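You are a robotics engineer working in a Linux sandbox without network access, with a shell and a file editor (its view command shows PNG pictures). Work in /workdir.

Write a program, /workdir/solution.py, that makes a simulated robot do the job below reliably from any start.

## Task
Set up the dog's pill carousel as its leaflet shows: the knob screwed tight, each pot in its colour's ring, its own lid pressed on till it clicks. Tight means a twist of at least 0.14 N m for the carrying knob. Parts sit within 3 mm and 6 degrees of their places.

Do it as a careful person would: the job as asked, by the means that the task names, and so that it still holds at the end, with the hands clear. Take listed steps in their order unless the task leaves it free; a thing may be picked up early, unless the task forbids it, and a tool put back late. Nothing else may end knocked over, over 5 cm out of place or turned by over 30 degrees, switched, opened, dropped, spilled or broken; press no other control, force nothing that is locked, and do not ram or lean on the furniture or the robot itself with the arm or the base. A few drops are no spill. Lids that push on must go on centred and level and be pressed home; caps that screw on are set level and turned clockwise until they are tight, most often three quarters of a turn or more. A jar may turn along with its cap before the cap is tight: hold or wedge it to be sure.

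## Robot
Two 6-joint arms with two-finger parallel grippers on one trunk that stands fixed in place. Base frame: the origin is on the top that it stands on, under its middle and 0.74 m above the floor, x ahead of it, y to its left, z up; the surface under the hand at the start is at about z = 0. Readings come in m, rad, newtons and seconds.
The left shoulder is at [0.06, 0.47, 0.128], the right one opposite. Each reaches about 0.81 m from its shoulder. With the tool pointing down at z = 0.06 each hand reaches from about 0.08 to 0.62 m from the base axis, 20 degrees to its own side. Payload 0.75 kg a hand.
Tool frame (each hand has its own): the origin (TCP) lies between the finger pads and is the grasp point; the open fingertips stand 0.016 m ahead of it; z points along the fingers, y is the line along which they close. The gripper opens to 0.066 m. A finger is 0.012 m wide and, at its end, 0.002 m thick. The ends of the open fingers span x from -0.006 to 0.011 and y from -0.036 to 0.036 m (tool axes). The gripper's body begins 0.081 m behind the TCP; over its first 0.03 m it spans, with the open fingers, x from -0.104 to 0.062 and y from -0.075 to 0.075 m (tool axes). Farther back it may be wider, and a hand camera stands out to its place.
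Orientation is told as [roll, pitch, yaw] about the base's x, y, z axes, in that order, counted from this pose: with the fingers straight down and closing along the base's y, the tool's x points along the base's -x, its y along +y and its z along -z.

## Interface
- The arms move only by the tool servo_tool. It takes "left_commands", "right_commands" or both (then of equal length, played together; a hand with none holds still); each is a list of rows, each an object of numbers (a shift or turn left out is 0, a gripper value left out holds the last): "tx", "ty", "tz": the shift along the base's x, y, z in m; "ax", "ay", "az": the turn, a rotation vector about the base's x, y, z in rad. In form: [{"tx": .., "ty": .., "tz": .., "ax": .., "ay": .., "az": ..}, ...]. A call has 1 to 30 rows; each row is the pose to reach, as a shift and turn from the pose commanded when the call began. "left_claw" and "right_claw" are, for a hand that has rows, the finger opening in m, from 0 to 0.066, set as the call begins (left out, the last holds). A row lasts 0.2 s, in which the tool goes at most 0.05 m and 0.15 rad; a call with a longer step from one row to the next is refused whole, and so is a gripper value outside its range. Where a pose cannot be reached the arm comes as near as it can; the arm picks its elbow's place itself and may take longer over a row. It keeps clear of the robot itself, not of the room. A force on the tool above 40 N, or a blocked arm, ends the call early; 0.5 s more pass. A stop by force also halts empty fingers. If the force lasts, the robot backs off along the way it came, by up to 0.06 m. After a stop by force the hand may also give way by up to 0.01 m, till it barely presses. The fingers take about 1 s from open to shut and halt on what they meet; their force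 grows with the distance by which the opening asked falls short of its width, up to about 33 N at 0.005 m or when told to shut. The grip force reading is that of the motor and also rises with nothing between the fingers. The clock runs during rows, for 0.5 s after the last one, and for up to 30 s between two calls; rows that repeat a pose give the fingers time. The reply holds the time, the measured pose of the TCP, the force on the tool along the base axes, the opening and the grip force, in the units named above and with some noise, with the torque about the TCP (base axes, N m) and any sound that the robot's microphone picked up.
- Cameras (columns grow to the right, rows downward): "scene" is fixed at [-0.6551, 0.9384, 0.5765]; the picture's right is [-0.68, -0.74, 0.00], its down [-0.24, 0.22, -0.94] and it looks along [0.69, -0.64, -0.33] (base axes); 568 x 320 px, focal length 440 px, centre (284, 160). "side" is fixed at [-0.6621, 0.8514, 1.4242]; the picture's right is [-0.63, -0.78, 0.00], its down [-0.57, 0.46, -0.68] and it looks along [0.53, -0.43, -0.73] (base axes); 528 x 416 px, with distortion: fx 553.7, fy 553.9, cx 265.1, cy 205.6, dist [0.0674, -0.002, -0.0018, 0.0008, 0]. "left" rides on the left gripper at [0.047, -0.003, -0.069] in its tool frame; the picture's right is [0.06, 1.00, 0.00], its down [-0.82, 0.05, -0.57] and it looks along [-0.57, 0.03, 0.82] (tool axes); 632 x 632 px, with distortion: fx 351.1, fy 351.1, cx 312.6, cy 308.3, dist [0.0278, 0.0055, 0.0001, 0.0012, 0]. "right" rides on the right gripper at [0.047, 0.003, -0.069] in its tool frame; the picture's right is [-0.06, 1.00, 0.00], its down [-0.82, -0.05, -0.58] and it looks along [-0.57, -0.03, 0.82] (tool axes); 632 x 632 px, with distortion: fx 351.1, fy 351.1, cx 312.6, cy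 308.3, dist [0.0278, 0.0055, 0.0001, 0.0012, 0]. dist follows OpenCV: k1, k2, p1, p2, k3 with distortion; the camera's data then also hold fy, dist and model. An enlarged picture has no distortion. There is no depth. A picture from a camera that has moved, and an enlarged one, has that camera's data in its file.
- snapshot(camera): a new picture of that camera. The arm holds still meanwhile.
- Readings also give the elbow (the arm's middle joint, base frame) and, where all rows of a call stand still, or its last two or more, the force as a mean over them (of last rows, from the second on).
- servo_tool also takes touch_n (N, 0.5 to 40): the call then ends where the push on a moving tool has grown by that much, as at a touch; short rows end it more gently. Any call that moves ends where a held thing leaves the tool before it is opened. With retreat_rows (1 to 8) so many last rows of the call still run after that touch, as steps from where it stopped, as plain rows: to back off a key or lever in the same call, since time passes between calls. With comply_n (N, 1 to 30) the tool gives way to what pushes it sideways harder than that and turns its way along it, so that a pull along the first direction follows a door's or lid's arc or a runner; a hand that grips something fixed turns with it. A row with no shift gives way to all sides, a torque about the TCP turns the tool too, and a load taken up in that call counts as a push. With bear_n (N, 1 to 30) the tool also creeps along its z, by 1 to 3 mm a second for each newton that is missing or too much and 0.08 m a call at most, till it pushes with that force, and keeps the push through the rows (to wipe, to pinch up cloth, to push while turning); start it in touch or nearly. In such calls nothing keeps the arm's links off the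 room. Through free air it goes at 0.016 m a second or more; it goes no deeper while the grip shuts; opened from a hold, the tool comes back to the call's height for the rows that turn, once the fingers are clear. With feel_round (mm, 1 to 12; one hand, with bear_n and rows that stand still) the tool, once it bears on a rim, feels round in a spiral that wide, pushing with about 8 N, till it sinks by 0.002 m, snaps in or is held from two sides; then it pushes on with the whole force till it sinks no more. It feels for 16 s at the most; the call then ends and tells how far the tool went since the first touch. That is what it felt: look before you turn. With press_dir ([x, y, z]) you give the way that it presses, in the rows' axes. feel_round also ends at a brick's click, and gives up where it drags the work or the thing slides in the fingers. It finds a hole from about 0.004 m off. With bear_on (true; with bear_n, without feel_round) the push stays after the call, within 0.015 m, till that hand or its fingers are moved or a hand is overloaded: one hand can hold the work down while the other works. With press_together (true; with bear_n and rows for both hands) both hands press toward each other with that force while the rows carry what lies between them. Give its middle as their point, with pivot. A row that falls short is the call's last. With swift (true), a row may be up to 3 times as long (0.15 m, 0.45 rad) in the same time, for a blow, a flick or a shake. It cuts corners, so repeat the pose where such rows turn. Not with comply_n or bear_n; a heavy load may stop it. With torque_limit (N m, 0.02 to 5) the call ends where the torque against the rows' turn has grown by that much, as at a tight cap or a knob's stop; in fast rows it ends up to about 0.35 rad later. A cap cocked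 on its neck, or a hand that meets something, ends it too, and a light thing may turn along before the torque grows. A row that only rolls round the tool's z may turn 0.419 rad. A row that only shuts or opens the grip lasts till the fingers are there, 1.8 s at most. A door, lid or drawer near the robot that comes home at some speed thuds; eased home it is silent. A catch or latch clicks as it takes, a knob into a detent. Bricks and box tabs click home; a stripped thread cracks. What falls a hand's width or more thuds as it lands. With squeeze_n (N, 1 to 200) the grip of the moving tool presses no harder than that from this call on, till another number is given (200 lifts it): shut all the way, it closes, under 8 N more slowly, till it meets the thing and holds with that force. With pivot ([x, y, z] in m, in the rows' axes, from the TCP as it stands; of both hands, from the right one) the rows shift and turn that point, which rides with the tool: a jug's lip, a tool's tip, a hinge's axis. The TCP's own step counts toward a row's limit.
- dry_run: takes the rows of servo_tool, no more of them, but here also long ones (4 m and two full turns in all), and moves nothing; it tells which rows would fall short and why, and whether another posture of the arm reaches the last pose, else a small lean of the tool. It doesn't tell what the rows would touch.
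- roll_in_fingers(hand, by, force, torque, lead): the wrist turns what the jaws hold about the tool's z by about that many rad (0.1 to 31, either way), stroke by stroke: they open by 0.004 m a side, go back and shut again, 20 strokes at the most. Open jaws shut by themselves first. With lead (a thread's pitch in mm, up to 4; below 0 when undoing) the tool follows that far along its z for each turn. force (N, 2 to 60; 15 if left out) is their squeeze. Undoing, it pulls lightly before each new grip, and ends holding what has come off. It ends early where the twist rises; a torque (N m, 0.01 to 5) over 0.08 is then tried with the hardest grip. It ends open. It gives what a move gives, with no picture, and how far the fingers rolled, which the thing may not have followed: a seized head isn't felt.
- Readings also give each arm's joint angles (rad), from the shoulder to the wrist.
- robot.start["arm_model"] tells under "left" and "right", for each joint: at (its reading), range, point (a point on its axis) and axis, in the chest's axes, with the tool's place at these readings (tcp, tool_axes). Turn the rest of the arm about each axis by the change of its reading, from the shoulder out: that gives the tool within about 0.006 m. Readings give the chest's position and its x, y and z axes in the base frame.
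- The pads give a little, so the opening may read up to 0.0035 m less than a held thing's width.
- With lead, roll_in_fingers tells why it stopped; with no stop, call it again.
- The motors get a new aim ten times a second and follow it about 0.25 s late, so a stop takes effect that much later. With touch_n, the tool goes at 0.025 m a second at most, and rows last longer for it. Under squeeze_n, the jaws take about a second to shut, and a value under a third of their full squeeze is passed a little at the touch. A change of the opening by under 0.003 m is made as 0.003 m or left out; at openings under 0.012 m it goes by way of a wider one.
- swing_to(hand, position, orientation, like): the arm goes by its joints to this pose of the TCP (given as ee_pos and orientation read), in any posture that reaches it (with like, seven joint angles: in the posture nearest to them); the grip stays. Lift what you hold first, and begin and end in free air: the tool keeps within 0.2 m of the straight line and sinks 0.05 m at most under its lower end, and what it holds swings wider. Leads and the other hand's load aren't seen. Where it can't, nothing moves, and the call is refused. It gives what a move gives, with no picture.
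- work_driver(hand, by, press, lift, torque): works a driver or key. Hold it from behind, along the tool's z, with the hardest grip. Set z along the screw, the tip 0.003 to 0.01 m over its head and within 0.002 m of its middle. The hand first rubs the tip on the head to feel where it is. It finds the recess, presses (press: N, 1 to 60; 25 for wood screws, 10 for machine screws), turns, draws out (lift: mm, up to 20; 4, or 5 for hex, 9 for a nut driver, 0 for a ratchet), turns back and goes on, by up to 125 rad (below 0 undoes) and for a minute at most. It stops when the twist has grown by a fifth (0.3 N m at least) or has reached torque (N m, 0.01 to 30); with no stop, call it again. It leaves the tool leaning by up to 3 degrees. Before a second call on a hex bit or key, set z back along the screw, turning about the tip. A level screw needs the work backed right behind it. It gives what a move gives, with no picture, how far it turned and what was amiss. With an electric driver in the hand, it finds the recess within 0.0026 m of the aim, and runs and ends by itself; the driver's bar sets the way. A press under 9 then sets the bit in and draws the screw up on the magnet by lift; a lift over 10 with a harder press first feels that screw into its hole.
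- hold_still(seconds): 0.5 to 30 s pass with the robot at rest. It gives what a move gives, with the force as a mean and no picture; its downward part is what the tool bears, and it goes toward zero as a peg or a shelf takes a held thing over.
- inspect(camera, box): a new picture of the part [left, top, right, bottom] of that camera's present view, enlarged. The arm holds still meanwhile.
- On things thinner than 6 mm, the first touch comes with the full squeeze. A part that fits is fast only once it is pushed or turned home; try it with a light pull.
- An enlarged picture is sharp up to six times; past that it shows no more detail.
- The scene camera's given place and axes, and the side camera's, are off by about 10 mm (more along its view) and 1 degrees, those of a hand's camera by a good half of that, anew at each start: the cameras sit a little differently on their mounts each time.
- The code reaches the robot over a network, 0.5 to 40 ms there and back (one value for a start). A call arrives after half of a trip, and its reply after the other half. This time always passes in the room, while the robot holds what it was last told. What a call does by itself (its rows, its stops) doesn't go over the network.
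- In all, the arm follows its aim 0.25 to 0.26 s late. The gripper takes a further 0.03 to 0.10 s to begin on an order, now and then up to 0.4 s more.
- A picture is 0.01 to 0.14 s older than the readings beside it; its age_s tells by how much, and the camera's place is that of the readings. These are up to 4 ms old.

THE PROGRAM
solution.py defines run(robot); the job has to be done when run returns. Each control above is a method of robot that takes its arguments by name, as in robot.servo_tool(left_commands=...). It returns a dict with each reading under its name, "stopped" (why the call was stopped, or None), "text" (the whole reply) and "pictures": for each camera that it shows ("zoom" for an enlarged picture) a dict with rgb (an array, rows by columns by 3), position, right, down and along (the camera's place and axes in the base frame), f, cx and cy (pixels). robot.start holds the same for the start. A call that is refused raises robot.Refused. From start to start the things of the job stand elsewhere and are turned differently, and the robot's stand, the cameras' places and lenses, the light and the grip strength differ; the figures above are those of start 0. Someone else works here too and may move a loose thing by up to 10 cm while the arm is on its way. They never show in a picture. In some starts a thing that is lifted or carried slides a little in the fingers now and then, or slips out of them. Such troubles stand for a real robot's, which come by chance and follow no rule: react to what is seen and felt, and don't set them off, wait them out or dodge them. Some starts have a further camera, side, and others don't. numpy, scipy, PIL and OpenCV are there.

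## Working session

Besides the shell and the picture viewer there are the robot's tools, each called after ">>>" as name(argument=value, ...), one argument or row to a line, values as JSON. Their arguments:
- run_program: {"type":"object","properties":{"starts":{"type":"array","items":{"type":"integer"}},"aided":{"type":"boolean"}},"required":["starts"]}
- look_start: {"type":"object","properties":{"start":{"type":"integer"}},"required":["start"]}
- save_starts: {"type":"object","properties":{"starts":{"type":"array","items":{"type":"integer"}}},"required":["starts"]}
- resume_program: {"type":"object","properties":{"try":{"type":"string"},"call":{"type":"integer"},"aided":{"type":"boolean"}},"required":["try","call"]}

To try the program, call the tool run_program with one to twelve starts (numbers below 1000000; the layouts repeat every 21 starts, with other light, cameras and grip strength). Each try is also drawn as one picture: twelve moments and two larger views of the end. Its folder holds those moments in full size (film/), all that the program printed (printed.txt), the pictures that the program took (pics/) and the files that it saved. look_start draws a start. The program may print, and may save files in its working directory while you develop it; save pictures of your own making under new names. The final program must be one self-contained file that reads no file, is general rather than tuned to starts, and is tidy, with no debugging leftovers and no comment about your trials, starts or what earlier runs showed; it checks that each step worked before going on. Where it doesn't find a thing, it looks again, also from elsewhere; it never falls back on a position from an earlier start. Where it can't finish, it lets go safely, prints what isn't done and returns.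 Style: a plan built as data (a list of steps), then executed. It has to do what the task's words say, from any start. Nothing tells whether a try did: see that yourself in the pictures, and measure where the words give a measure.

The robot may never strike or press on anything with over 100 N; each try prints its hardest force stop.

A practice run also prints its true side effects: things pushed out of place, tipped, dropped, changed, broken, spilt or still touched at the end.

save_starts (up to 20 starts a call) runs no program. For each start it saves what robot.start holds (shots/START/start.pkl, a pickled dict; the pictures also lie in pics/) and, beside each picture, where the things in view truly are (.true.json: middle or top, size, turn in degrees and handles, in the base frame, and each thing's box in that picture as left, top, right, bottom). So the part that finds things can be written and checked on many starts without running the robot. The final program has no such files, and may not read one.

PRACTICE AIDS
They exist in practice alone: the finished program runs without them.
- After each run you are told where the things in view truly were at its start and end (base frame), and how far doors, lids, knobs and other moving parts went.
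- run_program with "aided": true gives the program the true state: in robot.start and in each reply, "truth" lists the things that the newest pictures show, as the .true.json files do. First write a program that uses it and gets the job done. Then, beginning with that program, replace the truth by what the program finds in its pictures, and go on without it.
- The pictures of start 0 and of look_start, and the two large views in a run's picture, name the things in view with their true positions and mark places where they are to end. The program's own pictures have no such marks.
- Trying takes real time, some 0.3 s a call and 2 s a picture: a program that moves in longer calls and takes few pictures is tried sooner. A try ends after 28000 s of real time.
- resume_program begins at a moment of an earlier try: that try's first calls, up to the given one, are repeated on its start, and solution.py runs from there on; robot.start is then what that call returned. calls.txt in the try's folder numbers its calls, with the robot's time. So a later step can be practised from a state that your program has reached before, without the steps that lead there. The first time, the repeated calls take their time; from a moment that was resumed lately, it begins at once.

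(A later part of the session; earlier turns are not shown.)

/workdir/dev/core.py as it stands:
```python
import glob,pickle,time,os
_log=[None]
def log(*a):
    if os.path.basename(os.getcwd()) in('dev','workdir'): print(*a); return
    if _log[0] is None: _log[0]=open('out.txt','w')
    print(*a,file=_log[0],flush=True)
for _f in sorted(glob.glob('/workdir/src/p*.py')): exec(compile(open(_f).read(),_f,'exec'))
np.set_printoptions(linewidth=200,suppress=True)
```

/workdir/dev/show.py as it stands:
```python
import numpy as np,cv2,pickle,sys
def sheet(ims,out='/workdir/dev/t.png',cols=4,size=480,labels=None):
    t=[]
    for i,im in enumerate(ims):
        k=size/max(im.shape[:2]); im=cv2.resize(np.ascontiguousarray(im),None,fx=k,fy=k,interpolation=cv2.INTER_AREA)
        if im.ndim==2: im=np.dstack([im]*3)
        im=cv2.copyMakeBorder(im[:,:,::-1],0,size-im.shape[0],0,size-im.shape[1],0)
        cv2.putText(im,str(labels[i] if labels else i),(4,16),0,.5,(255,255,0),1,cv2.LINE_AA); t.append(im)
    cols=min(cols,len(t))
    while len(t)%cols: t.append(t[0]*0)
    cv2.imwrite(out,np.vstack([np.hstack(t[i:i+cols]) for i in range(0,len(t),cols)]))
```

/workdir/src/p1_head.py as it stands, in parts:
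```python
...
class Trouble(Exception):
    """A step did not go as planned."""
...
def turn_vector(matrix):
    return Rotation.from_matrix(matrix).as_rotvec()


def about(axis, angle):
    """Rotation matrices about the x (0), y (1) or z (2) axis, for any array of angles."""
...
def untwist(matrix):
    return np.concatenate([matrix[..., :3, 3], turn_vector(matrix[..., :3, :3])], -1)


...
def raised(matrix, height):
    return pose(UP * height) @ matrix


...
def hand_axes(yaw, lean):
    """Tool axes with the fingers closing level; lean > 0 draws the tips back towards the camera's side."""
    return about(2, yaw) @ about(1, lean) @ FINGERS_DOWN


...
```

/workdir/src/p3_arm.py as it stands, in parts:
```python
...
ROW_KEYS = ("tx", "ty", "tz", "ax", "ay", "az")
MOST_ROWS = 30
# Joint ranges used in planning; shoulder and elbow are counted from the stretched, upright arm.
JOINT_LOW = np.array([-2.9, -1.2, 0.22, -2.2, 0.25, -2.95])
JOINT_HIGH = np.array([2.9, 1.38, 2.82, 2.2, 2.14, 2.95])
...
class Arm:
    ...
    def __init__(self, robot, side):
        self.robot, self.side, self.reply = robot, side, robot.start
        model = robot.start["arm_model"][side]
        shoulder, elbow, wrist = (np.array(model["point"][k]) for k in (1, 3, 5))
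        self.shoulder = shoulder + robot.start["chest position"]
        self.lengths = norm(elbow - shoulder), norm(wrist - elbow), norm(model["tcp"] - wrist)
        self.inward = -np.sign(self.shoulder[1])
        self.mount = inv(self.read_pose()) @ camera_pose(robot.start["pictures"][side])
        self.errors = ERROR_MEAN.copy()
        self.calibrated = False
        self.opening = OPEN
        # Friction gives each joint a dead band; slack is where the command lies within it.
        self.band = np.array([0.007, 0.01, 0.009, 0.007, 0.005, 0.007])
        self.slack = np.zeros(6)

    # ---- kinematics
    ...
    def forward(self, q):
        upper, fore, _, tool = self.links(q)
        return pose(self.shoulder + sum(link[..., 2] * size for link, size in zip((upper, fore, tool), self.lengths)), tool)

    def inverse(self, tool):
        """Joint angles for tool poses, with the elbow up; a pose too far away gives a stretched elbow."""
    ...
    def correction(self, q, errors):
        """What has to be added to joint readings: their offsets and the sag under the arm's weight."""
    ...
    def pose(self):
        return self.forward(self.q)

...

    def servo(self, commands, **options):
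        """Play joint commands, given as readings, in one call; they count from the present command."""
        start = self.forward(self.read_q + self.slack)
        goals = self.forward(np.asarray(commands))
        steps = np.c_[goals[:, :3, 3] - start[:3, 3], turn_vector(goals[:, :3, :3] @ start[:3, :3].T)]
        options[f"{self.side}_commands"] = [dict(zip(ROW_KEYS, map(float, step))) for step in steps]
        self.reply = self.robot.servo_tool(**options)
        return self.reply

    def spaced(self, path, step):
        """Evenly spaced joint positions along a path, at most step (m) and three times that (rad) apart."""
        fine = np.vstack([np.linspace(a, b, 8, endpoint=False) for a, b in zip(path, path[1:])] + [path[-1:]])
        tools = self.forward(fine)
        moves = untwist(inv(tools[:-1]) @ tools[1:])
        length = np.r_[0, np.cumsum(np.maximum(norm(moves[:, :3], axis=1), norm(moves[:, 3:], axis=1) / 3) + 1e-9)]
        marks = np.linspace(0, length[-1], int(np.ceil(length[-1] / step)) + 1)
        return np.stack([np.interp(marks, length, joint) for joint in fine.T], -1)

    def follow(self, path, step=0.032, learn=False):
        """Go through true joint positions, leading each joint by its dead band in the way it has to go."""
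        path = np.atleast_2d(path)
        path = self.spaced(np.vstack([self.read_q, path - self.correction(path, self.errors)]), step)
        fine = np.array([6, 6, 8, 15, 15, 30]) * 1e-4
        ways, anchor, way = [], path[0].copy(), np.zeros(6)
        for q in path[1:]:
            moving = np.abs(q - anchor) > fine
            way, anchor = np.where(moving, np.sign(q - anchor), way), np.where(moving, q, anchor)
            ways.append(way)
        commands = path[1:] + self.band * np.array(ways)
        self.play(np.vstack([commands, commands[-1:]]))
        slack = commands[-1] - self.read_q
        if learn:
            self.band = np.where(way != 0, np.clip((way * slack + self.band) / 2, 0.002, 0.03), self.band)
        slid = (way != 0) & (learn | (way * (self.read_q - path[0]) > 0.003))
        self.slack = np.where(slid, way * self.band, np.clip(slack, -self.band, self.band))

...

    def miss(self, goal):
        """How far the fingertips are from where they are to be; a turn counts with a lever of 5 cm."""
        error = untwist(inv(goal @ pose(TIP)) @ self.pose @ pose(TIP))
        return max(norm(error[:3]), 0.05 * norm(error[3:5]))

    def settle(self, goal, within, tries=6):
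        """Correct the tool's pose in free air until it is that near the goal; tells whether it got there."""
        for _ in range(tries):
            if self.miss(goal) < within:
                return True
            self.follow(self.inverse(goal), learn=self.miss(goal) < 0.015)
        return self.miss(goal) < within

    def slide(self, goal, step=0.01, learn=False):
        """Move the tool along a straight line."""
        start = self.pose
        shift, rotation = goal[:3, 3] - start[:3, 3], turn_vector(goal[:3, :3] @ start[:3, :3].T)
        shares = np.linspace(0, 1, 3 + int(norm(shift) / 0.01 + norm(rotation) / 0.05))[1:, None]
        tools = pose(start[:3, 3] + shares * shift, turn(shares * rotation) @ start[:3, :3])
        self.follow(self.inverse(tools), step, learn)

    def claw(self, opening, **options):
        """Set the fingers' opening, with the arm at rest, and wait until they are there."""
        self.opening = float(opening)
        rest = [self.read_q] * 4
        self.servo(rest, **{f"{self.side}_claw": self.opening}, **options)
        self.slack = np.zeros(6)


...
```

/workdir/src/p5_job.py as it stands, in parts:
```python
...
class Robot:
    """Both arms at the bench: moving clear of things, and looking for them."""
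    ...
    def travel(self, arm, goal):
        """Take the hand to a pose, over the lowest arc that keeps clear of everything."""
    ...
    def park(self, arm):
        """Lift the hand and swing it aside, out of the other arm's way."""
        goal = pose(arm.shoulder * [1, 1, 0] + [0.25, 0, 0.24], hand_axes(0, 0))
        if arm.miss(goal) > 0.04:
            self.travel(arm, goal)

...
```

```bash
cd /workdir; cat runs/008_start0/out.txt; cat runs/008_start18/out.txt
```

```text
calib left 0.7 0.06 [ 0.2546 -0.1446] [-1.6   0.01  1.49  0.    1.95 -0.  ]
calib left 0.65 0.1 [ 0.2545 -0.1476] [-1.18  0.6   1.5  -0.48  0.35 -2.52]
calib left 0.71 0.22 [ 0.2541 -0.1484] [-1.38  0.63  1.41  0.72  0.41  2.25]
calib left 0.57 0.38 [ 0.2534 -0.1507] [-1.21  1.18  0.18 -0.07  1.64  0.54]
calib left 0.64 1.07 [ 0.2533 -0.1498] [-1.02  0.56  1.35 -0.52  0.83  0.99]
calib left 0.78 1.61 [ 0.2535 -0.1497] [-1.58  0.64  1.22  0.59  0.98 -1.12]
calib left 0.58 1.68 [ 0.2535 -0.15  ] [-0.85  0.79  0.72 -0.74  1.4  -1.89]
calib left 0.71 1.64 [ 0.2536 -0.1499] [-1.32  0.95  0.63  0.14  1.18  2.86]
calib left 0.62 1.58 [ 0.2536 -0.1499] [-1.19  0.53  1.   -0.15  1.05 -2.91]
[0.   0.02 0.37 1.18 0.48 0.39] [2.2 1.5 8.9]
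calib right 0.74 0.09 [ 0.2615 -0.1431] [ 0.35  0.1   1.27  0.01  1.87 -0.01]
calib right 0.78 0.25 [ 0.2503 -0.1489] [ 1.4  -0.15  2.39 -1.11  0.53 -1.57]
calib right 0.72 0.29 [ 0.2502 -0.1487] [ 0.57 -0.13  2.43  1.21  0.6   1.36]
calib right 0.83 0.34 [ 0.2511 -0.1484] [ 1.89  0.19  1.65 -0.56  1.53  1.96]
calib right 0.5 1.9 [ 0.2489 -0.1506] [ 0.92  1.04  0.63  0.13  2.09 -2.88]
calib right 0.7 1.84 [ 0.249  -0.1504] [ 1.13  0.85  0.36 -0.07  2.12  2.83]
calib right 0.86 2.19 [ 0.2492 -0.1501] [ 1.06 -0.83  2.32 -0.01  1.08  0.02]
calib right 0.73 2.05 [ 0.2492 -0.1501] [ 1.08  0.12  1.65 -0.09  1.22 -2.75]
calib right 0.77 2.07 [ 0.2492 -0.1501] [ 0.82 -0.13  1.67  0.25  1.28  2.55]
[-0.   -0.32  1.01  0.43 -0.8  -1.36] [-1.4 -6.7  7.7]
settle [6.46 3.24 1.93 1.41 0.23] [2.7 7.3 7.1 2.  4.4 3.3]
  slide [-0.3  0.2 -0.8 -5.   0.1 -0.5]
  settle [-0.9 -2.4  0.7 12.  -4.5 -0.5]
  slide [-0.2  0.5  0.5 -2.   0.  -0.3]
  hold [-0.3  0.1  1.   0.  -1.9 -0.3]
settle [5.08 4.35 0.48 1.45 1.1  2.18] [ 3.8 12.9 10.2  2.   2.   4.2]
  slide [ 0.6  1.4 -0.  -6.4  4.  -4.4]
  settle [-0.3 -0.3  0.7  4.6  0.3 -3.4]
  slide [-0.5  1.7  0.4 -6.3 -1.9 -3.2]
  hold [-0.6  2.6  1.7 -7.3 -1.9 -3.2]
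settle [3.09 2.73 1.96 1.84 1.82 0.9 ] [ 3.8 13.6 13.6  2.4  2.   9.8]
  slide [-0.2  0.7  2.5 -1.3  3.8 -1.4]
  settle [-0.4 -0.1 -2.6 -1.  -9.1  3.6]
  slide [ 0.2 -0.1 -0.6 -2.  -7.1  3.8]
  hold [ 0.8  0.2  0.2 -2.  -4.1  3.8]
settle [5.57 5.33 0.85 1.08 1.14 1.15] [ 4.5 12.3  8.4  3.2  2.   9.2]
  slide [-0.2 -1.8  0.7  1.1  4.2 -0.2]
  settle [-1.   0.7  0.6 -0.7 -3.8 -3.3]
  slide [-0.6 -0.1 -0.4 -0.7 -2.8 -3.1]
  hold [-0.6 -0.6  0.1  2.3 -4.8 -3.1]
settle [9.8  0.67 2.45 1.46 0.25] [3.6 5.9 7.9 2.  2.4 4.5]
  slide [ 1.5  1.   0.3 -0.9  2.5  2.7]
  settle [-0.3 -0.4 -0.  -0.8 -2.4  0.8]
  slide [-0.4 -0.7 -1.3  4.3 -4.2 -0. ]
  hold [-0.2 -0.2 -0.8  2.3 -4.2  0. ]
calib left 0.77 0.02 [ 0.4357 -0.053 ] [-0.97  0.86  0.44 -0.    1.89 -0.96]
calib left 0.83 0.15 [ 0.4361 -0.0542] [-1.1   0.47  1.49  0.59  0.56  2.33]
calib left 0.82 0.24 [ 0.4369 -0.055 ] [-0.9   0.6   1.47 -0.43  0.3  -2.65]
calib left 0.88 0.48 [ 0.4364 -0.0533] [-1.    0.94  0.48  0.13  1.36  2.84]
calib left 0.8 0.71 [ 0.4365 -0.0546] [-0.9   0.41  1.2  -0.05  1.19  0.15]
calib left 0.74 0.82 [ 0.4367 -0.0547] [-0.77  0.67  0.74 -0.34  1.3  -2.49]
calib left 0.79 1.01 [ 0.4364 -0.0552] [-0.61  1.21  0.37 -0.82  1.5  -1.63]
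calib left 0.85 1.67 [ 0.4364 -0.0547] [-1.27  1.06  0.7   0.81  1.28  1.7 ]
calib left 0.77 1.8 [ 0.4368 -0.0551] [-0.62  0.81  0.58 -0.34  1.6   1.05]
[ 0.    0.09  0.11 -0.42  1.43  0.33] [-3.4  1.1  7.2]
calib right 0.69 0.03 [ 0.4421 -0.0496] [0.96 0.28 1.08 0.01 1.84 0.01]
calib right 0.83 0.21 [ 0.4517 -0.0559] [ 0.91  0.23  1.85 -0.45  0.35 -2.57]
calib right 0.83 0.28 [ 0.4533 -0.0552] [0.62 0.28 1.78 0.8  0.45 2.11]
calib right 0.82 0.31 [ 0.4519 -0.0565] [0.78 0.88 0.57 0.04 1.51 2.87]
calib right 0.77 0.4 [ 0.4519 -0.0562] [ 0.8   1.2   0.18 -0.03  1.8  -2.31]
calib right 0.8 0.49 [ 0.4523 -0.056 ] [ 1.11  0.39  1.55 -0.54  0.9   1.05]
calib right 0.77 0.84 [ 0.4523 -0.0555] [ 0.34  0.24  1.63  0.62  1.07 -1.29]
calib right 0.81 1.05 [ 0.4524 -0.0556] [ 1.25  0.81  0.97 -0.79  1.44 -1.44]
calib right 0.77 1.19 [ 0.4524 -0.0555] [0.3  0.65 1.   0.8  1.46 1.65]
[-0.    0.1  -0.16 -0.55 -2.23  0.51] [-6.7  1.5 -2.1]
settle [4.72 0.61 0.44 0.75 2.97 0.63] [ 5.  10.2  6.4  2.   2.6 10.4]
  slide [-0.1 -0.2 -0.9 -8.7 -0.8 -6.9]
  settle [ 0.3 -1.4  1.3  9.1 -2.7  0.2]
  slide [-0.7  0.7 -1.6 -5.8  1.5  4.9]
  hold [-1.1 -0.3 -0.8 -3.8  1.4  4.8]
settle [6.72 2.83 0.8  1.7  1.76 2.25] [ 6.3 12.7  3.5  3.9  2.  10.7]
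  slide [-0.3 -1.  -1.3  8.4  0.1  3.6]
  settle [ -0.1   2.1   1.9 -12.5  -1.6  -0.6]
  slide [ 0.4 -1.6 -0.9  6.5  3.   3.3]
  hold [ 0.4 -1.3 -0.   5.5  2.9  4.3]
settle [2.25 2.55 1.02 2.39 1.81 1.59] [ 7.6 12.7  6.7  2.   2.   8.8]
  slide [-0.3  0.2 -0.6  3.1 -3.3  1. ]
  settle [ -0.4  -0.4  -0.1   1.6  -3.1 -10. ]
  slide [ 0.3 -0.6  0.4  1.3  1.7 -3.2]
  hold [ 1.  -0.5  1.1  1.3  3.7 -3.2]
settle [2.71 3.57 2.56 1.54 2.63 1.38] [ 6.  12.6  5.3  2.8  2.2  4.7]
  slide [ 0.1  0.4 -0.2 -1.1  2.6  1. ]
  settle [-0.3 -1.3 -0.1  5.8 -3.3  0.1]
  slide [ 0.5 -0.1 -0.1  0.9  0.7 -1.2]
  hold [ 0.1 -0.2  0.9  1.9  0.7 -1.2]
settle [11.03  0.96  1.89  1.29  1.14  3.45] [3.9 5.4 7.1 3.  2.  2. ]
  slide [ 0.2  1.2 -0.2 -3.3  3.1 -3.2]
  settle [-0.2 -0.2  0.2  2.6 -0.  -1.4]
  slide [ 0.2 -0.3 -0.3 -3.3 -3.   3.4]
  hold [ 0.6  0.2  0.1 -4.4 -1.2  7.4]
settle [6.59 4.39 2.09 1.31 3.13 2.62] [ 6.7 13.5  7.   3.2  2.   3.5]
  slide [ 2.4 -0.6 -0.9  1.1 -9.2  5.9]
  settle [ 0.4  1.6  1.4 -1.7  8.8 -0.8]
  slide [-3.7  0.9 -2.3  1.2 -7.2 -3.2]
  hold [-3.2  0.4 -1.4  1.1 -3.2 -1.1]
```

```bash
cd /workdir; cat runs/007_start7/out.txt | cut -c1-110; cat dev/lib0.py | head -60
```

```text
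start      [0. 0. 0.] [-1  2  0  0  1  0] [-0.2, 0.0, -0.9] 
hold1      [-0.5 -0.2  0.2] [-1  2 -2  0  6  0] [-0.1, 0.0, -1.3] 
go         [-0.9 -6.1 -4. ] [-10  -9  28   7  -9  -2] [-0.8, -2.7, -0.2] 
hold0.5    [-0.9 -5.8 -3.9] [-8 -8 28  7 -9 -2] [-1.1, -3.1, -0.3] 
hold3      [-0.9 -5.3 -3.8] [-8 -8 26  7 -9 -2] [-1.8, -2.8, 0.3] 
0,2,0      [-0.9 -5.6 -3.5] [ -8 -10  27   7 -10  -4] [-2.1, -4.3, -1.2] 
0,2,0      [-0.6 -5.4 -3.8] [ -8 -11  28   7 -12  -6] [-2.4, -4.0, -1.4] 
0,2,0      [-0.6 -5.5 -3.2] [ -7  -9  27   7 -10  -8] [-0.4, -4.2, -1.1] 
0,-2,0     [-0.8 -3.4 -3.2] [-5 -4 18  7 -7 -6] [-0.3, -0.1, 1.1] 
0,-2,0     [-1.2 -1.6 -3.9] [-3  2 11  7 -7 -4] [1.7, 3.1, 0.9] 
0,-2,0     [-1.3 -0.6 -5.1] [-1  8  9  7 -4 -2] [1.7, 2.4, 0.3] 
0,-2,0     [-2.5  0.1 -7.6] [ 2 11  8  7 -4  1] [2.1, 3.3, -0.5] 
0,-2,0     [-3.3  0.2 -8.3] [ 4 14  9  5 -6  2] [2.8, 4.8, 0.2] 
0,0,-2     [-3.3  0.  -6.8] [ 4 10  9  5 -3  2] [1.7, 4.1, 0.0] 
0,0,-2     [-3.1  0.2 -5.9] [ 4  9  7  5 -2  2] [2.1, 3.3, 0.2] 
0,0,-2     [-3.2  0.2 -4.7] [ 4  7  6  5 -1  2] [0.2, 2.2, 0.9] 
0,0,-2     [-2.9  0.  -4.5] [ 4  5  9  5 -5  2] [0.3, 2.7, -0.1] 
0,0,-2     [-2.8  0.2 -3.2] [ 4  3  6  5 -4  2] [0.9, 2.5, 1.3] 
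0,0,2      [-3.  -0.3 -5.3] [ 2  5 11  5 -7  2] [0.9, 0.4, -0.4] 
0,0,2      [-3.7 -1.3 -7.2] [ 2  7 15  5 -8  2] [0.7, 1.7, -0.4] 
0,0,2      [-4.  -2.4 -9.2] [ 2  9 19  5 -8  2] [0.5, 1.1, -1.2] 
0,0,2      [ -4.8  -3.2 -10.2] [ 2  8 22  5 -7  2] [0.5, -0.4, -1.3] 
0,0,2      [ -5.   -3.7 -11.7] [ 2 10 26  5 -9  0] [-0.2, 0.0, -2.7] 
0,0,2      [ -4.4  -3.3 -12.2] [  2  12  26   5 -10   0] [-0.6, 0.6, -2.2] 
2,0,0      [ -5.   -3.2 -10.6] [ 3  8 23  5 -8  1] [-0.7, -0.6, -2.8] 
2,0,0      [-4.5 -3.  -8.8] [ 3  5 23  5 -8 -1] [-1.6, -1.1, -0.8] 
2,0,0      [-5.  -2.5 -7. ] [ 4  2 21  5 -5  2] [-1.6, -1.2, -1.2] 
-2,0,0     [-2.9 -2.5 -6.9] [ 0  5 16  5 -4 -2] [-0.5, 0.7, -0.1] 
-2,0,0     [-0.9 -2.5 -6.8] [-4  8 11  5 -2 -6] [0.9, 1.5, -0.7] 
-2,0,0     [ 1.1 -2.4 -6.7] [-8 11  7  5 -3 -9] [1.2, 2.8, -0.6] 
-2,0,0     [ 1.  -2.3 -8.3] [-7 14 11  5 -7 -9] [3.0, 3.2, -1.0] 
0,0,40     [ -0.2  -4.1 -12.4] [ -7  11  26   5 -10  -7] [-0.2, -0.3, -1.7] 
0,0,-40    [ 0.2 -2.8  0.9] [ -7 -11  13   5  -7  -7] [0.3, -0.5, 0.8] 
hold1      [ 0.1 -2.9  0.6] [ -5 -11  14   5  -7  -7] [0.8, 0.1, 0.9] 
0,0,-40    [-0.5 -2.7  1.1] [ -5 -12  15   5  -8  -7] [-0.3, -0.1, 2.0] 
0,0,40     [ -1.7  -5.2 -11.6] [-5 12 25  5 -7 -7] [0.9, 0.6, -1.5] 
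0,0,-40    [ 0.1 -1.5  1.2] [-5 -9  8  5 -7 -7] [0.4, -0.3, 1.3] 
0,0,40     [ -1.1  -4.2 -11.2] [-5 14 19  5 -6 -7] [0.2, -0.4, -1.6] 
0,0,20     [ -0.6  -3.4 -10.9] [-5 14 19  5 -5 -7] [0.2, 0.2, -2.4] 
0,0,-20    [-0.3 -1.8 -1.5] [-5  0  7  5 -2 -7] [2.0, 1.7, 0.3] 
shake0.02  [-1.4 -2.8 -5. ] [-2  1 16  5 -4 -4] [-0.8, -1.7, -0.6] 
0,0,20     [ -1.7  -3.3 -10.8] [-2 14 19  5 -3 -4] [-0.2, -0.1, -1.1] 
0,0,-20    [-1.  -1.6 -2.8] [-2  0 11  5 -6 -4] [0.9, 0.8, 1.8] 
shake0.012 [-1.8 -2.1 -3.4] [-2  0 13  7 -4 -6] [0.3, -0.2, 0.0] 
30,-40,0   [-2.  -0.5 -6. ] [ 1 11  5  7  1  0] [2.8, 3.8, -0.7] 
0,0,20     [ -3.2  -2.7 -10.2] [-1 11 19  7 -3 -2] [-0.1, 0.2, -1.2] 
0,0,-20    [-2.  -1.  -0.8] [ 1 -5  9  7 -1 -2] [1.1, 0.9, 0.8] 
shake0.02  [-2.4 -1.4 -3.7] [-1  0 10  9 -2 -7] [-0.9, -0.1, -1.0] 
0,0,20     [ -2.9  -2.2 -10.5] [-1 15 17  9 -3 -7] [-0.5, 0.5, -1.8] 
0,0,-20    [-1.3  0.2 -0.4] [-1 -3  3  9 -1 -9] [0.1, 0.5, 0.6] 
shake0.012 [-1.  -1.1 -3.1] [-3  0  9  7 -4 -7] [1.7, 0.9, 1.0] 
30,-40,0   [-2.8 -0.1 -5.2] [ 2  8  8  7  1 -2] [4.0, 2.5, -0.1] 
0,0,20     [-5.  -2.4 -9.9] [ 1  9 22  7 -4 -4] [-0.2, 1.5, -1.7] 
0,0,-20    [-3.5 -0.8  0.3] [ 1 -8 10  7  1 -4] [0.9, 1.0, 0.6] 
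shake0.02  [-2.6 -2.7 -2.5] [ -5  -3  12  10   3 -12] [-2.2, -1.8, -0.7] 
0,0,20     [-2.9 -3.2 -9.6] [ -5  13  17  10   1 -12] [0.9, 0.2, -2.6] 
0,0,-20    [-0.9 -0.9  1.4] [ -5  -4   1  10   5 -12] [0.3, 0.2, 1.1] 
shake0.012 [-2.5 -0.8 -1.6] [-1 -3 10  9 -2 -5] [1.0, 1.8, 0.0] 
30,-40,0   [-1.1  1.1 -6.2] [-1 15  3 10 -2 -3] [3.3, 3.6, 0.2] 
import numpy as np, pickle, cv2
from scipy.spatial.transform import Rotation as Rot
R0=np.diag([-1.,1,-1])
def rv(v): return Rot.from_rotvec(v).as_matrix()
def lg(R): return Rot.from_matrix(R).as_rotvec()
def ori(yaw=0,pitch=0,roll=0): return Rot.from_euler('xyz',[roll,pitch,yaw]).as_matrix()@R0
class Arm:
    def __init__(s,robot,side,log):
        s.r=robot;s.side=side;s.last=robot.start;s.log=log
    @property
    def p(s): return np.array(s.last[s.side+'_ee_pos'])
    @property
    def R(s): return Rot.from_euler('xyz',s.last[s.side+'_orientation']).as_matrix()@R0
    @property
    def q(s): return np.array(s.last[s.side+'_joint angles'])
    def rel(s,dp,w=np.zeros(3),step=.04,astep=.13,hold=1,claw=None,**kw):
        dp=np.array(dp,float);w=np.array(w,float)
        n=max(1,int(np.ceil(max(np.linalg.norm(dp)/step,np.linalg.norm(w)/astep))))
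        if n+hold>30:
            s.rel(dp/2,w/2,step,astep,0,claw,**kw); return s.rel(dp/2,w/2,step,astep,hold,claw,**kw)
        rows=[dict(zip(('tx','ty','tz','ax','ay','az'),map(float,np.r_[dp,w]*min(1,k/n)))) for k in range(1,n+1+hold)]
        a={s.side+'_commands':rows}
        if claw is not None: a[s.side+'_claw']=claw
        s.last=s.r.servo_tool(**a,**kw)
        if s.last['stopped']: print('stopped',s.last['stopped'])
        return s.last
    def go(s,p,R,**kw): return s.rel(np.array(p)-s.p,lg(R@s.R.T),**kw)
    def snap(s,tag='',cam=None,box=None):
        cam=cam or s.side
        r=s.r.inspect(camera=cam,box=[int(b) for b in box]) if box is not None else s.r.snapshot(camera=cam)
        p=r['pictures']['zoom' if box is not None else cam]
        s.log.append(dict(tag=tag,side=s.side,cam=cam,pic=p,read={k:v for k,v in s.last.items() if k not in('pictures','text','arm_model')},truth=r.get('truth')))
        return p
def project(pic,X):
    X=np.atleast_2d(X)-pic['position']; z=X@pic['along']; x=X@pic['right']/z; y=X@pic['down']/z
    if 'dist' in pic:
        k1,k2,p1,p2,k3=pic['dist']; r2=x*x+y*y; g=1+k1*r2+k2*r2*r2+k3*r2**3
        x,y=x*g+2*p1*x*y+p2*(r2+2*x*x),y*g+p1*(r2+2*y*y)+2*p2*x*y
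    return np.c_[pic['f']*x+pic['cx'],pic.get('fy',pic['f'])*y+pic['cy']]
def boxat(pic,X,r):
    u=project(pic,X)[0]; d=pic['f']*r/np.linalg.norm(np.array(X)-pic['position']); h,w=pic['rgb'].shape[:2]
    u=np.clip(u,[d,d],[w-d,h-d])
    return [u[0]-d,u[1]-d,u[0]+d,u[1]+d]
def aimpose(target,dist,yaw,pitch):
    R=ori(yaw,pitch); al=R@np.array([-.57,0,.82]); cam=np.array(target)-al*dist
    return cam-R@np.array([.047,0,-.069]),R
```

```bash
cd /workdir; cat > solution.py <<'E'
import sys; sys.path.insert(0,'/workdir/dev')
from core import *
def run(robot):
    R=Robot(robot); L,A=R.arms
    R.bench.backdrop[:]=.6
    R.park(L)
    rng=np.random.default_rng(0)
    A.band=np.array([3.5,7,5,2,2,3.5])*1e-3
    def jq(): 
        return A.read_q
    for k in range(5):
        az=rng.uniform(0,1.2); g=pose(A.shoulder*[1,1,0]+about(2,az)@[rng.uniform(.3,.55),0,.13],hand_axes(az+rng.uniform(-2,2),0))
        R.travel(A,g); log('goal',A.inverse(g).round(2))
        def rep(t): log(t,((A.q-A.inverse(g))*1000).round(1),(untwist(inv(g)@A.pose)[:3]*1000).round(1))
        rep(' travel')
        for j in range(5):
            A.follow(A.inverse(g)); rep(' settle')
        for d in (.012,.006,.004,.003,.003,.002):
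            g=raised(g,-d); A.follow(A.inverse(g),.005); rep(' down  ')
        A.reply=robot.hold_still(seconds=3); rep(' hold  ')
E
```

```text
(no output)
```

>>> run_program(
  starts=[3],
)

```text
start 3: the program ran to its end; ended at 100 s after 67 calls; force stops 0; side effects: none; picture: runs/009_start3/film.png
truly, at the start (base frame, m): pill carousel base middle [0.328, -0.071, 0.016], turned -88.0 degrees; day pot middle [0.125, 0.041, 0.017], turned 62.0 degrees; day pot middle [0.495, 0.204, 0.017], turned 25.0 degrees; day pot middle [0.354, 0.329, 0.017], turned -11.0 degrees; day pot middle [0.398, 0.212, 0.017], turned -47.0 degrees; day pot middle [0.224, 0.247, 0.017], turned 96.0 degrees; day pot middle [0.34, 0.124, 0.017], turned -87.0 degrees; day pot middle [0.423, 0.099, 0.017], turned -19.0 degrees; day lid middle [0.278, -0.304, 0.006], turned -177.0 degrees; day lid middle [0.488, -0.096, 0.006], turned 76.0 degrees; day lid middle [0.484, -0.32, 0.006], turned 155.0 degrees; day lid middle [0.464, -0.428, 0.006], turned 33.0 degrees; day lid middle [0.082, -0.286, 0.006], turned 142.0 degrees; day lid middle [0.136, -0.141, 0.006], turned -112.0 degrees; day lid middle [0.405, -0.283, 0.006], turned -51.0 degrees; carrying knob middle [0.216, -0.526, 0.017], turned 129.0 degrees
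truly, at the end (base frame, m): pill carousel base middle [0.328, -0.071, 0.016], turned -88.0 degrees; day pot middle [0.125, 0.041, 0.017], turned 62.0 degrees; day pot middle [0.495, 0.204, 0.017], turned 25.0 degrees; day pot middle [0.354, 0.329, 0.017], turned -11.0 degrees; day pot middle [0.398, 0.212, 0.017], turned -47.0 degrees; day pot middle [0.224, 0.247, 0.017], turned 96.0 degrees; day pot middle [0.34, 0.124, 0.017], turned -87.0 degrees; day pot middle [0.423, 0.099, 0.017], turned -19.0 degrees; day lid middle [0.278, -0.304, 0.006], turned -177.0 degrees; day lid middle [0.488, -0.096, 0.006], turned 76.0 degrees; day lid middle [0.484, -0.32, 0.006], turned 155.0 degrees; day lid middle [0.464, -0.428, 0.006], turned 33.0 degrees; day lid middle [0.082, -0.286, 0.006], turned 142.0 degrees; day lid middle [0.136, -0.141, 0.006], turned -112.0 degrees; day lid middle [0.405, -0.283, 0.006], turned -51.0 degrees; carrying knob middle [0.216, -0.526, 0.017], turned 129.0 degrees
```

```bash
cd /workdir; cat runs/009_start3/out.txt
```

```text
goal [0.76 0.27 1.61 0.   1.26 1.84]
 travel [  8.    0.6   1.7 -14.9  10.7  14.8] [-0.6 -2.5  0.6]
 settle [ 8.1  0.7  1.2 -9.  -1.9 11.1] [ 1.2 -0.3  0.6]
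 settle [-0.3 -0.2  0.2  3.   4.1 -5. ] [ 0.2 -0.9 -0. ]
 settle [-4.  -0.4  0.1  4.7 -1.2 -7.2] [-0.5  0.4 -0.1]
 settle [-4.2  0.2 -1.1 -3.4  1.4  0.1] [-2.1  0.6 -0.2]
 settle [-3.7 -0.2 -0.6 -1.4  0.7  2.9] [-1.6  0.5 -0.2]
 down   [ 2.  -0.4 -5.4 -0.5  1.3  3.4] [ 1.   1.1 -1.7]
 down   [ 1.6 -1.5  2.4 -0.5 -5.4  1. ] [0.6 0.2 0.1]
 down   [ 1.8  0.1 -2.3 -0.6  4.9  1.2] [ 0.4 -0.4 -0.6]
 down   [ 2.1 -0.1 -1.7 -2.1  7.   2.1] [ 0.2 -0.9 -0.5]
 down   [-0.5 -1.   4.9  0.6 -8.7  2.5] [-0.   0.2  1. ]
 down   [-1.1 -0.   1.4  0.9 -1.1  1.8] [-0.3 -0.1  0.4]
 hold   [-2.   0.7  0.4  2.  -1.1  2.5] [-0.3  0.2  0.4]
goal [ 0.02  0.73  0.92  0.    1.48 -1.65]
 travel [  4.1  34.4 -36.4  -8.1  50.3   8.5] [-0.6  1.8  6.3]
 settle [  1.4  15.3 -14.5   3.2   1.4   3. ] [-1.1 -3.1  3.4]
 settle [ 0.4  1.  -0.8 -1.6 -0.4  1.4] [ 0.1 -0.2  0.3]
 settle [ 0.2 -3.4  2.8 -1.1 -5.4  1.2] [ 0.1 -0.4 -0.9]
 settle [-0.3 -2.8  1.6  2.2  3.3  0.4] [-0.4  1.  -0.9]
 settle [ 0.1 -2.8  1.4 -3.3 -2.9  1.2] [ 0.6 -0.2 -1. ]
 down   [-0.4 -4.7 -2.2  4.   0.2  0. ] [-0.5 -0.6 -3. ]
 down   [-0.7 -4.9 11.3  2.4 -6.2 -0.2] [-0.2  1.4  0.9]
 down   [-1.   1.8  3.2  1.6  5.  -4.3] [0.  1.8 1.9]
 down   [-0.4  0.5 -3.6 -4.6  2.7 -2.8] [ 1.1 -0.2 -0.8]
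 down   [-0.7 -1.3 -2.6 -1.  -3.2 -1.6] [ 0.6 -1.3 -1.4]
 down   [-0.5 -1.9  2.8  0.7 -4.9 -1.8] [ 0.1 -0.3 -0.1]
 hold   [-0.2 -2.1  5.8  0.6 -5.7 -1.5] [-0.   0.3  0.7]
goal [ 0.73  0.65  1.06  0.    1.43 -0.17]
 travel [  7.9  25.7 -27.  -18.   27.4   2.4] [-1.1  0.1  4.3]
 settle [-2.9  2.5 -4.5 -2.1  1.5  3.9] [-0.5 -1.9 -0.1]
 settle [-2.5  0.1 -0.9 -1.3  1.5  4.2] [ 0.3 -1.4 -0.2]
 settle [-1.3  0.6  7.3  0.3 -4.9  4.1] [ 0.9 -0.4  2.5]
 settle [ 2.4 -0.5  0.8 -2.   4.4 -0.9] [ 0.9  0.9 -0. ]
 settle [ 2.3 -0.3 -2.  -1.6  4.9 -1. ] [ 0.4  0.9 -0.7]
 down   [ 1.9 -7.7 -3.7  1.7 -4.6 -1.9] [-2.1  0.9 -4.8]
 down   [-1.5 -8.9 10.  -2.8 -8.8 -2.4] [ 0.9 -1.1 -1.3]
 down   [-2.9 -3.1  1.5  0.2  5.5 -1.5] [ 1.7 -1.1 -1.1]
 down   [-3.   0.8 -4.2  4.3  2.  -2.4] [-0.6 -0.7 -0.9]
 down   [-1.2  3.1 -4.2  3.3 -0.4 -1.5] [-1.1 -0.2  0.2]
 down   [ 3.4  1.3 -1.7 -3.5  1.6 -1.3] [-0.3  0.9  0.1]
 hold   [ 3.7  0.3  0.7 -2.5  0.5 -2.3] [0.1 1.3 0.3]
goal [1.12 0.73 0.92 0.   1.49 1.99]
 travel [  7.1  35.6 -49.9 -17.8  59.9   3.5] [-0.3 -0.8  2.9]
 settle [ 4.5  9.2 -2.2 -3.5 -4.9  4.9] [2.1 0.7 4. ]
 settle [-0.3  2.6 -2.3 -2.5 -0.7  3.9] [-0.3  0.9  0.6]
 settle [-0.5  2.3 -2.6  8.   6.1 -6.1] [ 1.  -1.1  0.4]
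 settle [-0.8 -5.6  5.4 -2.1 -7.  -5.5] [-0.7  0.5 -1.2]
 settle [-0.8 -6.3  0.9  1.   7.8  7.2] [-0.9 -1.5 -2.9]
 down   [-0.9 -3.  -4.6 -3.1  0.9  3.5] [-0.6  1.3 -2.9]
 down   [-0.5 -4.2  6.5 -4.1 -6.4  0.1] [-1.1  0.2 -0.2]
 down   [-0.  -0.5  7.4  5.4 -2.2  1.2] [ 0.4 -1.7  2. ]
 down   [-0.4  2.2  0.1 -4.5  2.4 -2.7] [-1.2 -0.1  1.2]
 down   [-1.   0.4 -6.5  3.6  1.9 -4.5] [ 0.7  1.1 -1.7]
 down   [-1.  -1.5  2.8 -1.8 -5.4 -3.6] [-0.6  0.7  0.1]
 hold   [-0.5  0.3  3.  -2.9 -4.8 -3. ] [-0.7  0.5  1.1]
goal [ 1.03  0.09  1.83  0.    1.22 -0.92]
 travel [ -2.4  26.7 -52.5   8.5  70.7  -1.1] [-1.7 -0.8 -6.7]
 settle [-1.1 -6.9  4.5 -6.4 -0.8 -1.4] [ 2.   0.  -0.9]
 settle [ 1.7 -2.5  5.  -2.  -5.1 -0.1] [0.2 0.5 0.6]
 settle [ 2.1  6.   0.6 -0.8  3.7 -0.1] [0.2 1.  2. ]
 settle [-0.8  0.4  0.4  7.6 -1.5  1.1] [-1.   0.6  0.2]
 settle [-1.2  1.   0.4 -1.5 -1.9  0.8] [ 0.4 -0.6  0.4]
 down   [-0.8 -3.3 -5.7  0.1  2.3 -1.3] [-0.6 -1.2 -2.6]
 down   [-0.2 -3.7  5.1  0.1 -8.2 -1.8] [ 0.  -0.1  0.3]
 down   [ 0.7  1.4 -1.7  0.   4.9 -0.8] [ 0.1  0.5 -0.1]
 down   [ 0.7  3.4 -3.4 -0.   4.5 -0.8] [-0.3  0.   0.1]
 down   [-0.3  1.6  4.6  0.2 -8.  -1.8] [ 0.  -0.1  1.7]
 down   [ 0.1  0.3  0.4  1.8  2.5 -4.2] [0.1 0.7 0.2]
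 hold   [ 0.4  1.6 -1.1  1.3  5.5 -3.6] [0.2 0.9 0.2]
```

```bash
cd /workdir/dev; cat kin0.py | head -50; cat > /tmp/a.py <<'E'
import sys; sys.path.insert(0,'/workdir/dev')
from core import *
import kin0
rec=pickle.load(open('/workdir/runs/007_start7/rec.pkl','rb'))
class F: start=pickle.load(open('/workdir/shots/7/start.pkl','rb'))
A=Arm(F,'right'); print(A.lengths)
for tag,cp,cR,qc,q,last in rec[2:16]:
    A.reply=last; print(tag,((A.read_q-q)*1000).round(1),last['right_orientation'],last['right_joint angles'])
E
python /tmp/a.py; head -12 ../runs/009_start3/calls.txt | cut -c1-300
```

```text
import numpy as np
from scipy.spatial.transform import Rotation as Rot
def Rz(a): c,s=np.cos(a),np.sin(a); return np.array([[c,-s,0],[s,c,0],[0,0,1.]])
def Ry(a): c,s=np.cos(a),np.sin(a); return np.array([[c,0,s],[0,1,0],[-s,0,c]])
U=np.array([.05955,0,.3]); LF=.3; LT=.1997
def sh(side): return np.array([.06,.47 if side=='left' else -.47,.128])
def canon(side,q): return np.delete(q,2)*(np.array([-1,1,1,-1,1,-1]) if side=='left' else 1)
def fk(side,t,full=False):
    R1=Rz(t[0]);R2=R1@Ry(t[1]); e=sh(side)+R2@U; R3=R2@Ry(t[2]); w=e+R3[:,2]*LF; R4=R3@Rz(t[3]); R5=R4@Ry(t[4]); R6=R5@Rz(t[5]); p=w+R6[:,2]*LT
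    if full: return p,R6,[sh(side),sh(side),e,w,w,w],[R1[:,2],R2[:,1],R3[:,1],R4[:,2],R5[:,1],R6[:,2]]
    return p,R6
LIM=np.array([[-3.05,3.05],[-1.81,1.22],[.035,3.1],[-3.05,3.05],[-1.83,2.19],[-3.05,3.05]])
def ik(side,p,R):
    w=np.array(p)-R[:,2]*LT-sh(side); t0=np.arctan2(w[1],w[0]); r=np.hypot(w[0],w[1]); d=np.linalg.norm(w); a=np.linalg.norm(U); b=np.arctan2(U[0],U[2])
    c=(d*d-a*a-LF*LF)/(2*a*LF)
    if abs(c)>1: return None
    e=np.arccos(c); t1=np.arctan2(r,w[2])-np.arctan2(LF*np.sin(e),a+LF*np.cos(e))-b; t2=e+b
    M=(Rz(t0)@Ry(t1+t2)).T@R
    t=np.array([t0,t1,t2,np.arctan2(M[1,2],M[0,2]),np.arccos(np.clip(M[2,2],-1,1)),np.arctan2(M[2,1],-M[2,0])])
    return t if (t>LIM[:,0]).all() and (t<LIM[:,1]).all() else None
(np.float64(0.3059090878022423), np.float64(0.3000290819237362), np.float64(0.19973457387242702))
go [   1.1  194.9 -194.4    0.3   -2.     1.3] [0.007, 0.008, 1.04] [1.045, 0.25, 0.0, 1.585, 0.007, 1.316, 0.003]
hold0.5 [  -0.5  194.7 -195.8    0.3   -1.3    1.6] [0.007, 0.008, 1.04] [1.047, 0.251, 0.0, 1.585, 0.007, 1.316, 0.003]
hold3 [   0.1  195.3 -195.1    0.3   -1.6    0.2] [0.007, 0.007, 1.042] [1.047, 0.251, 0.0, 1.583, 0.007, 1.316, 0.003]
0,2,0 [   0.6  194.5 -193.8   -0.8   -3.1    1. ] [0.006, 0.005, 1.044] [1.049, 0.255, 0.0, 1.576, 0.007, 1.318, 0.003]
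0,2,0 [   1.   196.4 -195.9   -1.8   -1.     1.7] [0.005, 0.005, 1.046] [1.051, 0.26, 0.0, 1.569, 0.007, 1.318, 0.003]
0,2,0 [   0.2  194.2 -195.    -1.8   -1.7    2.9] [0.005, 0.005, 1.047] [1.054, 0.267, 0.0, 1.559, 0.007, 1.323, 0.003]
0,-2,0 [   0.7  194.2 -195.    -1.8   -1.7    3.5] [0.005, 0.005, 1.047] [1.054, 0.267, 0.0, 1.559, 0.007, 1.323, 0.003]
0,-2,0 [   1.3  193.6 -192.7   -1.8   -2.4    4. ] [0.005, 0.005, 1.047] [1.054, 0.267, 0.0, 1.56, 0.007, 1.321, 0.003]
0,-2,0 [   0.4  195.5 -197.4   -1.8    0.4    1.1] [0.005, 0.011, 1.049] [1.054, 0.267, 0.0, 1.566, 0.007, 1.321, 0.003]
0,-2,0 [   1.3  196.1 -194.6   -1.7   -3.     2. ] [0.005, 0.014, 1.049] [1.054, 0.265, 0.0, 1.574, 0.007, 1.318, 0.003]
0,-2,0 [   0.7  194.5 -194.3    0.2   -1.6    0.4] [0.005, 0.016, 1.051] [1.054, 0.262, 0.0, 1.583, 0.005, 1.314, 0.002]
0,0,-2 [   0.5  196.4 -196.5    0.2   -0.3    0.2] [0.005, 0.016, 1.051] [1.054, 0.26, 0.0, 1.587, 0.005, 1.311, 0.002]
0,0,-2 [   0.3  196.3 -195.6    0.2   -2.1   -0.1] [0.005, 0.013, 1.051] [1.054, 0.26, 0.0, 1.59, 0.005, 1.306, 0.002]
0,0,-2 [   0.5  195.  -193.9    0.3   -2.5    2.1] [0.005, 0.01, 1.049] [1.054, 0.26, 0.0, 1.593, 0.005, 1.3, 0.002]
1 4.0 s servo_tool
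2 7.1 s servo_tool
3 8.0 s servo_tool
4 8.9 s servo_tool
5 9.9 s servo_tool
6 10.8 s servo_tool
7 11.7 s servo_tool
8 13.0 s servo_tool
9 14.1 s servo_tool
10 15.0 s servo_tool
11 16.0 s servo_tool
12 16.9 s servo_tool
```

```bash
cd /workdir; python - <<'E'
p='src/p3_arm.py'; s=open(p).read()
s=s.replace('''        # Friction gives each joint a dead band; slack is where the command lies within it.
        self.band = np.array([0.007, 0.01, 0.009, 0.007, 0.005, 0.007])
        self.slack = np.zeros(6)
''','''        # A joint rests off its command: by lead under the arm's weight, give or take band for its friction.
        self.command = self.read_q
        self.lead = np.zeros(6)
        self.band = np.array([0.003, 0.006, 0.003, 0.001, 0.001, 0.002])
        self.way = np.zeros(6)
''')
a=s.index('    def servo(self'); b=s.index('    def spaced(')
s=s[:a]+'''    def servo(self, commands, **options):
        """Play a list of joint commands in one call."""
        start, goals = self.forward(self.command), self.forward(np.asarray(commands))
        steps = np.c_[goals[:, :3, 3] - start[:3, 3], turn_vector(goals[:, :3, :3] @ start[:3, :3].T)]
        options[f"{self.side}_commands"] = [dict(zip(ROW_KEYS, map(float, step))) for step in steps]
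        self.reply = self.robot.servo_tool(**options)
        self.command = self.read_q if self.reply["stopped"] else commands[-1]
        return self.reply

'''+s[b:]
a=s.index('    def follow(self'); b=s.index('    def miss(')
s=s[:a]+'''    def follow(self, path, step=0.032):
        """Go through true joint positions, leading each joint by its friction in the way it has to go."""
        path = np.atleast_2d(path)
        path = self.spaced(np.vstack([self.read_q, path - self.correction(path, self.errors)]), step)
        ways, anchor, way = [], path[0], np.zeros(6)
        for q in path[1:]:
            moving = np.abs(q - anchor) > FINEST
            way, anchor = np.where(moving, np.sign(q - anchor), way), np.where(moving, q, anchor)
            ways.append(way)
        commands = path[1:] + self.lead + self.band * np.array(ways)
        self.play(np.vstack([commands, commands[-1:]]))
        short = path[-1] - self.read_q
        turned = (way * self.way < 0) & (np.abs(path[-1] - path[0]).max() < 0.05)
        self.band = np.clip(self.band + turned * np.clip(0.2 * (way * short - 0.001), -0.002, 0.001), 0, 0.015)
        self.lead = self.command - self.read_q - self.band * way
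        self.way = np.where(way != 0, way, self.way)

    def play(self, commands):
        """Send joint commands in as many calls as they need, with no row longer than is allowed."""
        rows = [self.command]
        for command in commands:
            rows.extend(self.spaced(np.array([rows[-1], command]), 0.045)[1:])
        for first in range(1, len(rows), MOST_ROWS):
            stopped = self.servo(rows[first:first + MOST_ROWS])["stopped"]
            if stopped:
                raise Trouble(f"the {self.side} arm was stopped: {stopped}")

'''+s[b:]
s=s.replace("self.follow(self.inverse(goal), learn=self.miss(goal) < 0.015)","self.follow(self.inverse(goal))")
s=s.replace("def slide(self, goal, step=0.01, learn=False)","def slide(self, goal, step=0.01)").replace("self.follow(self.inverse(tools), step, learn)","self.follow(self.inverse(tools), step)")
s=s.replace('''        rest = [self.read_q] * 4
        self.servo(rest, **{f"{self.side}_claw": self.opening}, **options)
        self.slack = np.zeros(6)
''','''        self.servo([self.command] * 4, **{f"{self.side}_claw": self.opening}, **options)
''')
s=s.replace("MOST_ROWS = 30\n","MOST_ROWS = 30\nFINEST = np.array([0.0008, 0.0008, 0.001, 0.002, 0.002, 0.004])\n")
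open(p,'w').write(s)
E
sed -i '/A.band=np.array/d; s/(untwist(inv(g)@A.pose)\[:3\]\*1000).round(1))/(untwist(inv(g)@A.pose)[:3]*1000).round(1),(A.band*1000).round(1),(A.lead*1000).round())/; s/range(5):$/range(4):/' solution.py
```

```text
(no output)
```

>>> run_program(
  starts=[3],
)

```text
start 3: the program ran to its end; ended at 75 s after 49 calls; force stops 0; side effects: none; picture: runs/010_start3/film.png
truly, at the start (base frame, m): pill carousel base middle [0.328, -0.071, 0.016], turned -88.0 degrees; day pot middle [0.125, 0.041, 0.017], turned 62.0 degrees; day pot middle [0.495, 0.204, 0.017], turned 25.0 degrees; day pot middle [0.354, 0.329, 0.017], turned -11.0 degrees; day pot middle [0.398, 0.212, 0.017], turned -47.0 degrees; day pot middle [0.224, 0.247, 0.017], turned 96.0 degrees; day pot middle [0.34, 0.124, 0.017], turned -87.0 degrees; day pot middle [0.423, 0.099, 0.017], turned -19.0 degrees; day lid middle [0.278, -0.304, 0.006], turned -177.0 degrees; day lid middle [0.488, -0.096, 0.006], turned 76.0 degrees; day lid middle [0.484, -0.32, 0.006], turned 155.0 degrees; day lid middle [0.464, -0.428, 0.006], turned 33.0 degrees; day lid middle [0.082, -0.286, 0.006], turned 142.0 degrees; day lid middle [0.136, -0.141, 0.006], turned -112.0 degrees; day lid middle [0.405, -0.283, 0.006], turned -51.0 degrees; carrying knob middle [0.216, -0.526, 0.017], turned 129.0 degrees
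truly, at the end (base frame, m): pill carousel base middle [0.328, -0.071, 0.016], turned -88.0 degrees; day pot middle [0.125, 0.041, 0.017], turned 62.0 degrees; day pot middle [0.495, 0.204, 0.017], turned 25.0 degrees; day pot middle [0.354, 0.329, 0.017], turned -11.0 degrees; day pot middle [0.398, 0.212, 0.017], turned -47.0 degrees; day pot middle [0.224, 0.247, 0.017], turned 96.0 degrees; day pot middle [0.34, 0.124, 0.017], turned -87.0 degrees; day pot middle [0.423, 0.099, 0.017], turned -19.0 degrees; day lid middle [0.278, -0.304, 0.006], turned -177.0 degrees; day lid middle [0.488, -0.096, 0.006], turned 76.0 degrees; day lid middle [0.484, -0.32, 0.006], turned 155.0 degrees; day lid middle [0.464, -0.428, 0.006], turned 33.0 degrees; day lid middle [0.082, -0.286, 0.006], turned 142.0 degrees; day lid middle [0.136, -0.141, 0.006], turned -112.0 degrees; day lid middle [0.405, -0.283, 0.006], turned -51.0 degrees; carrying knob middle [0.216, -0.526, 0.017], turned 129.0 degrees
```

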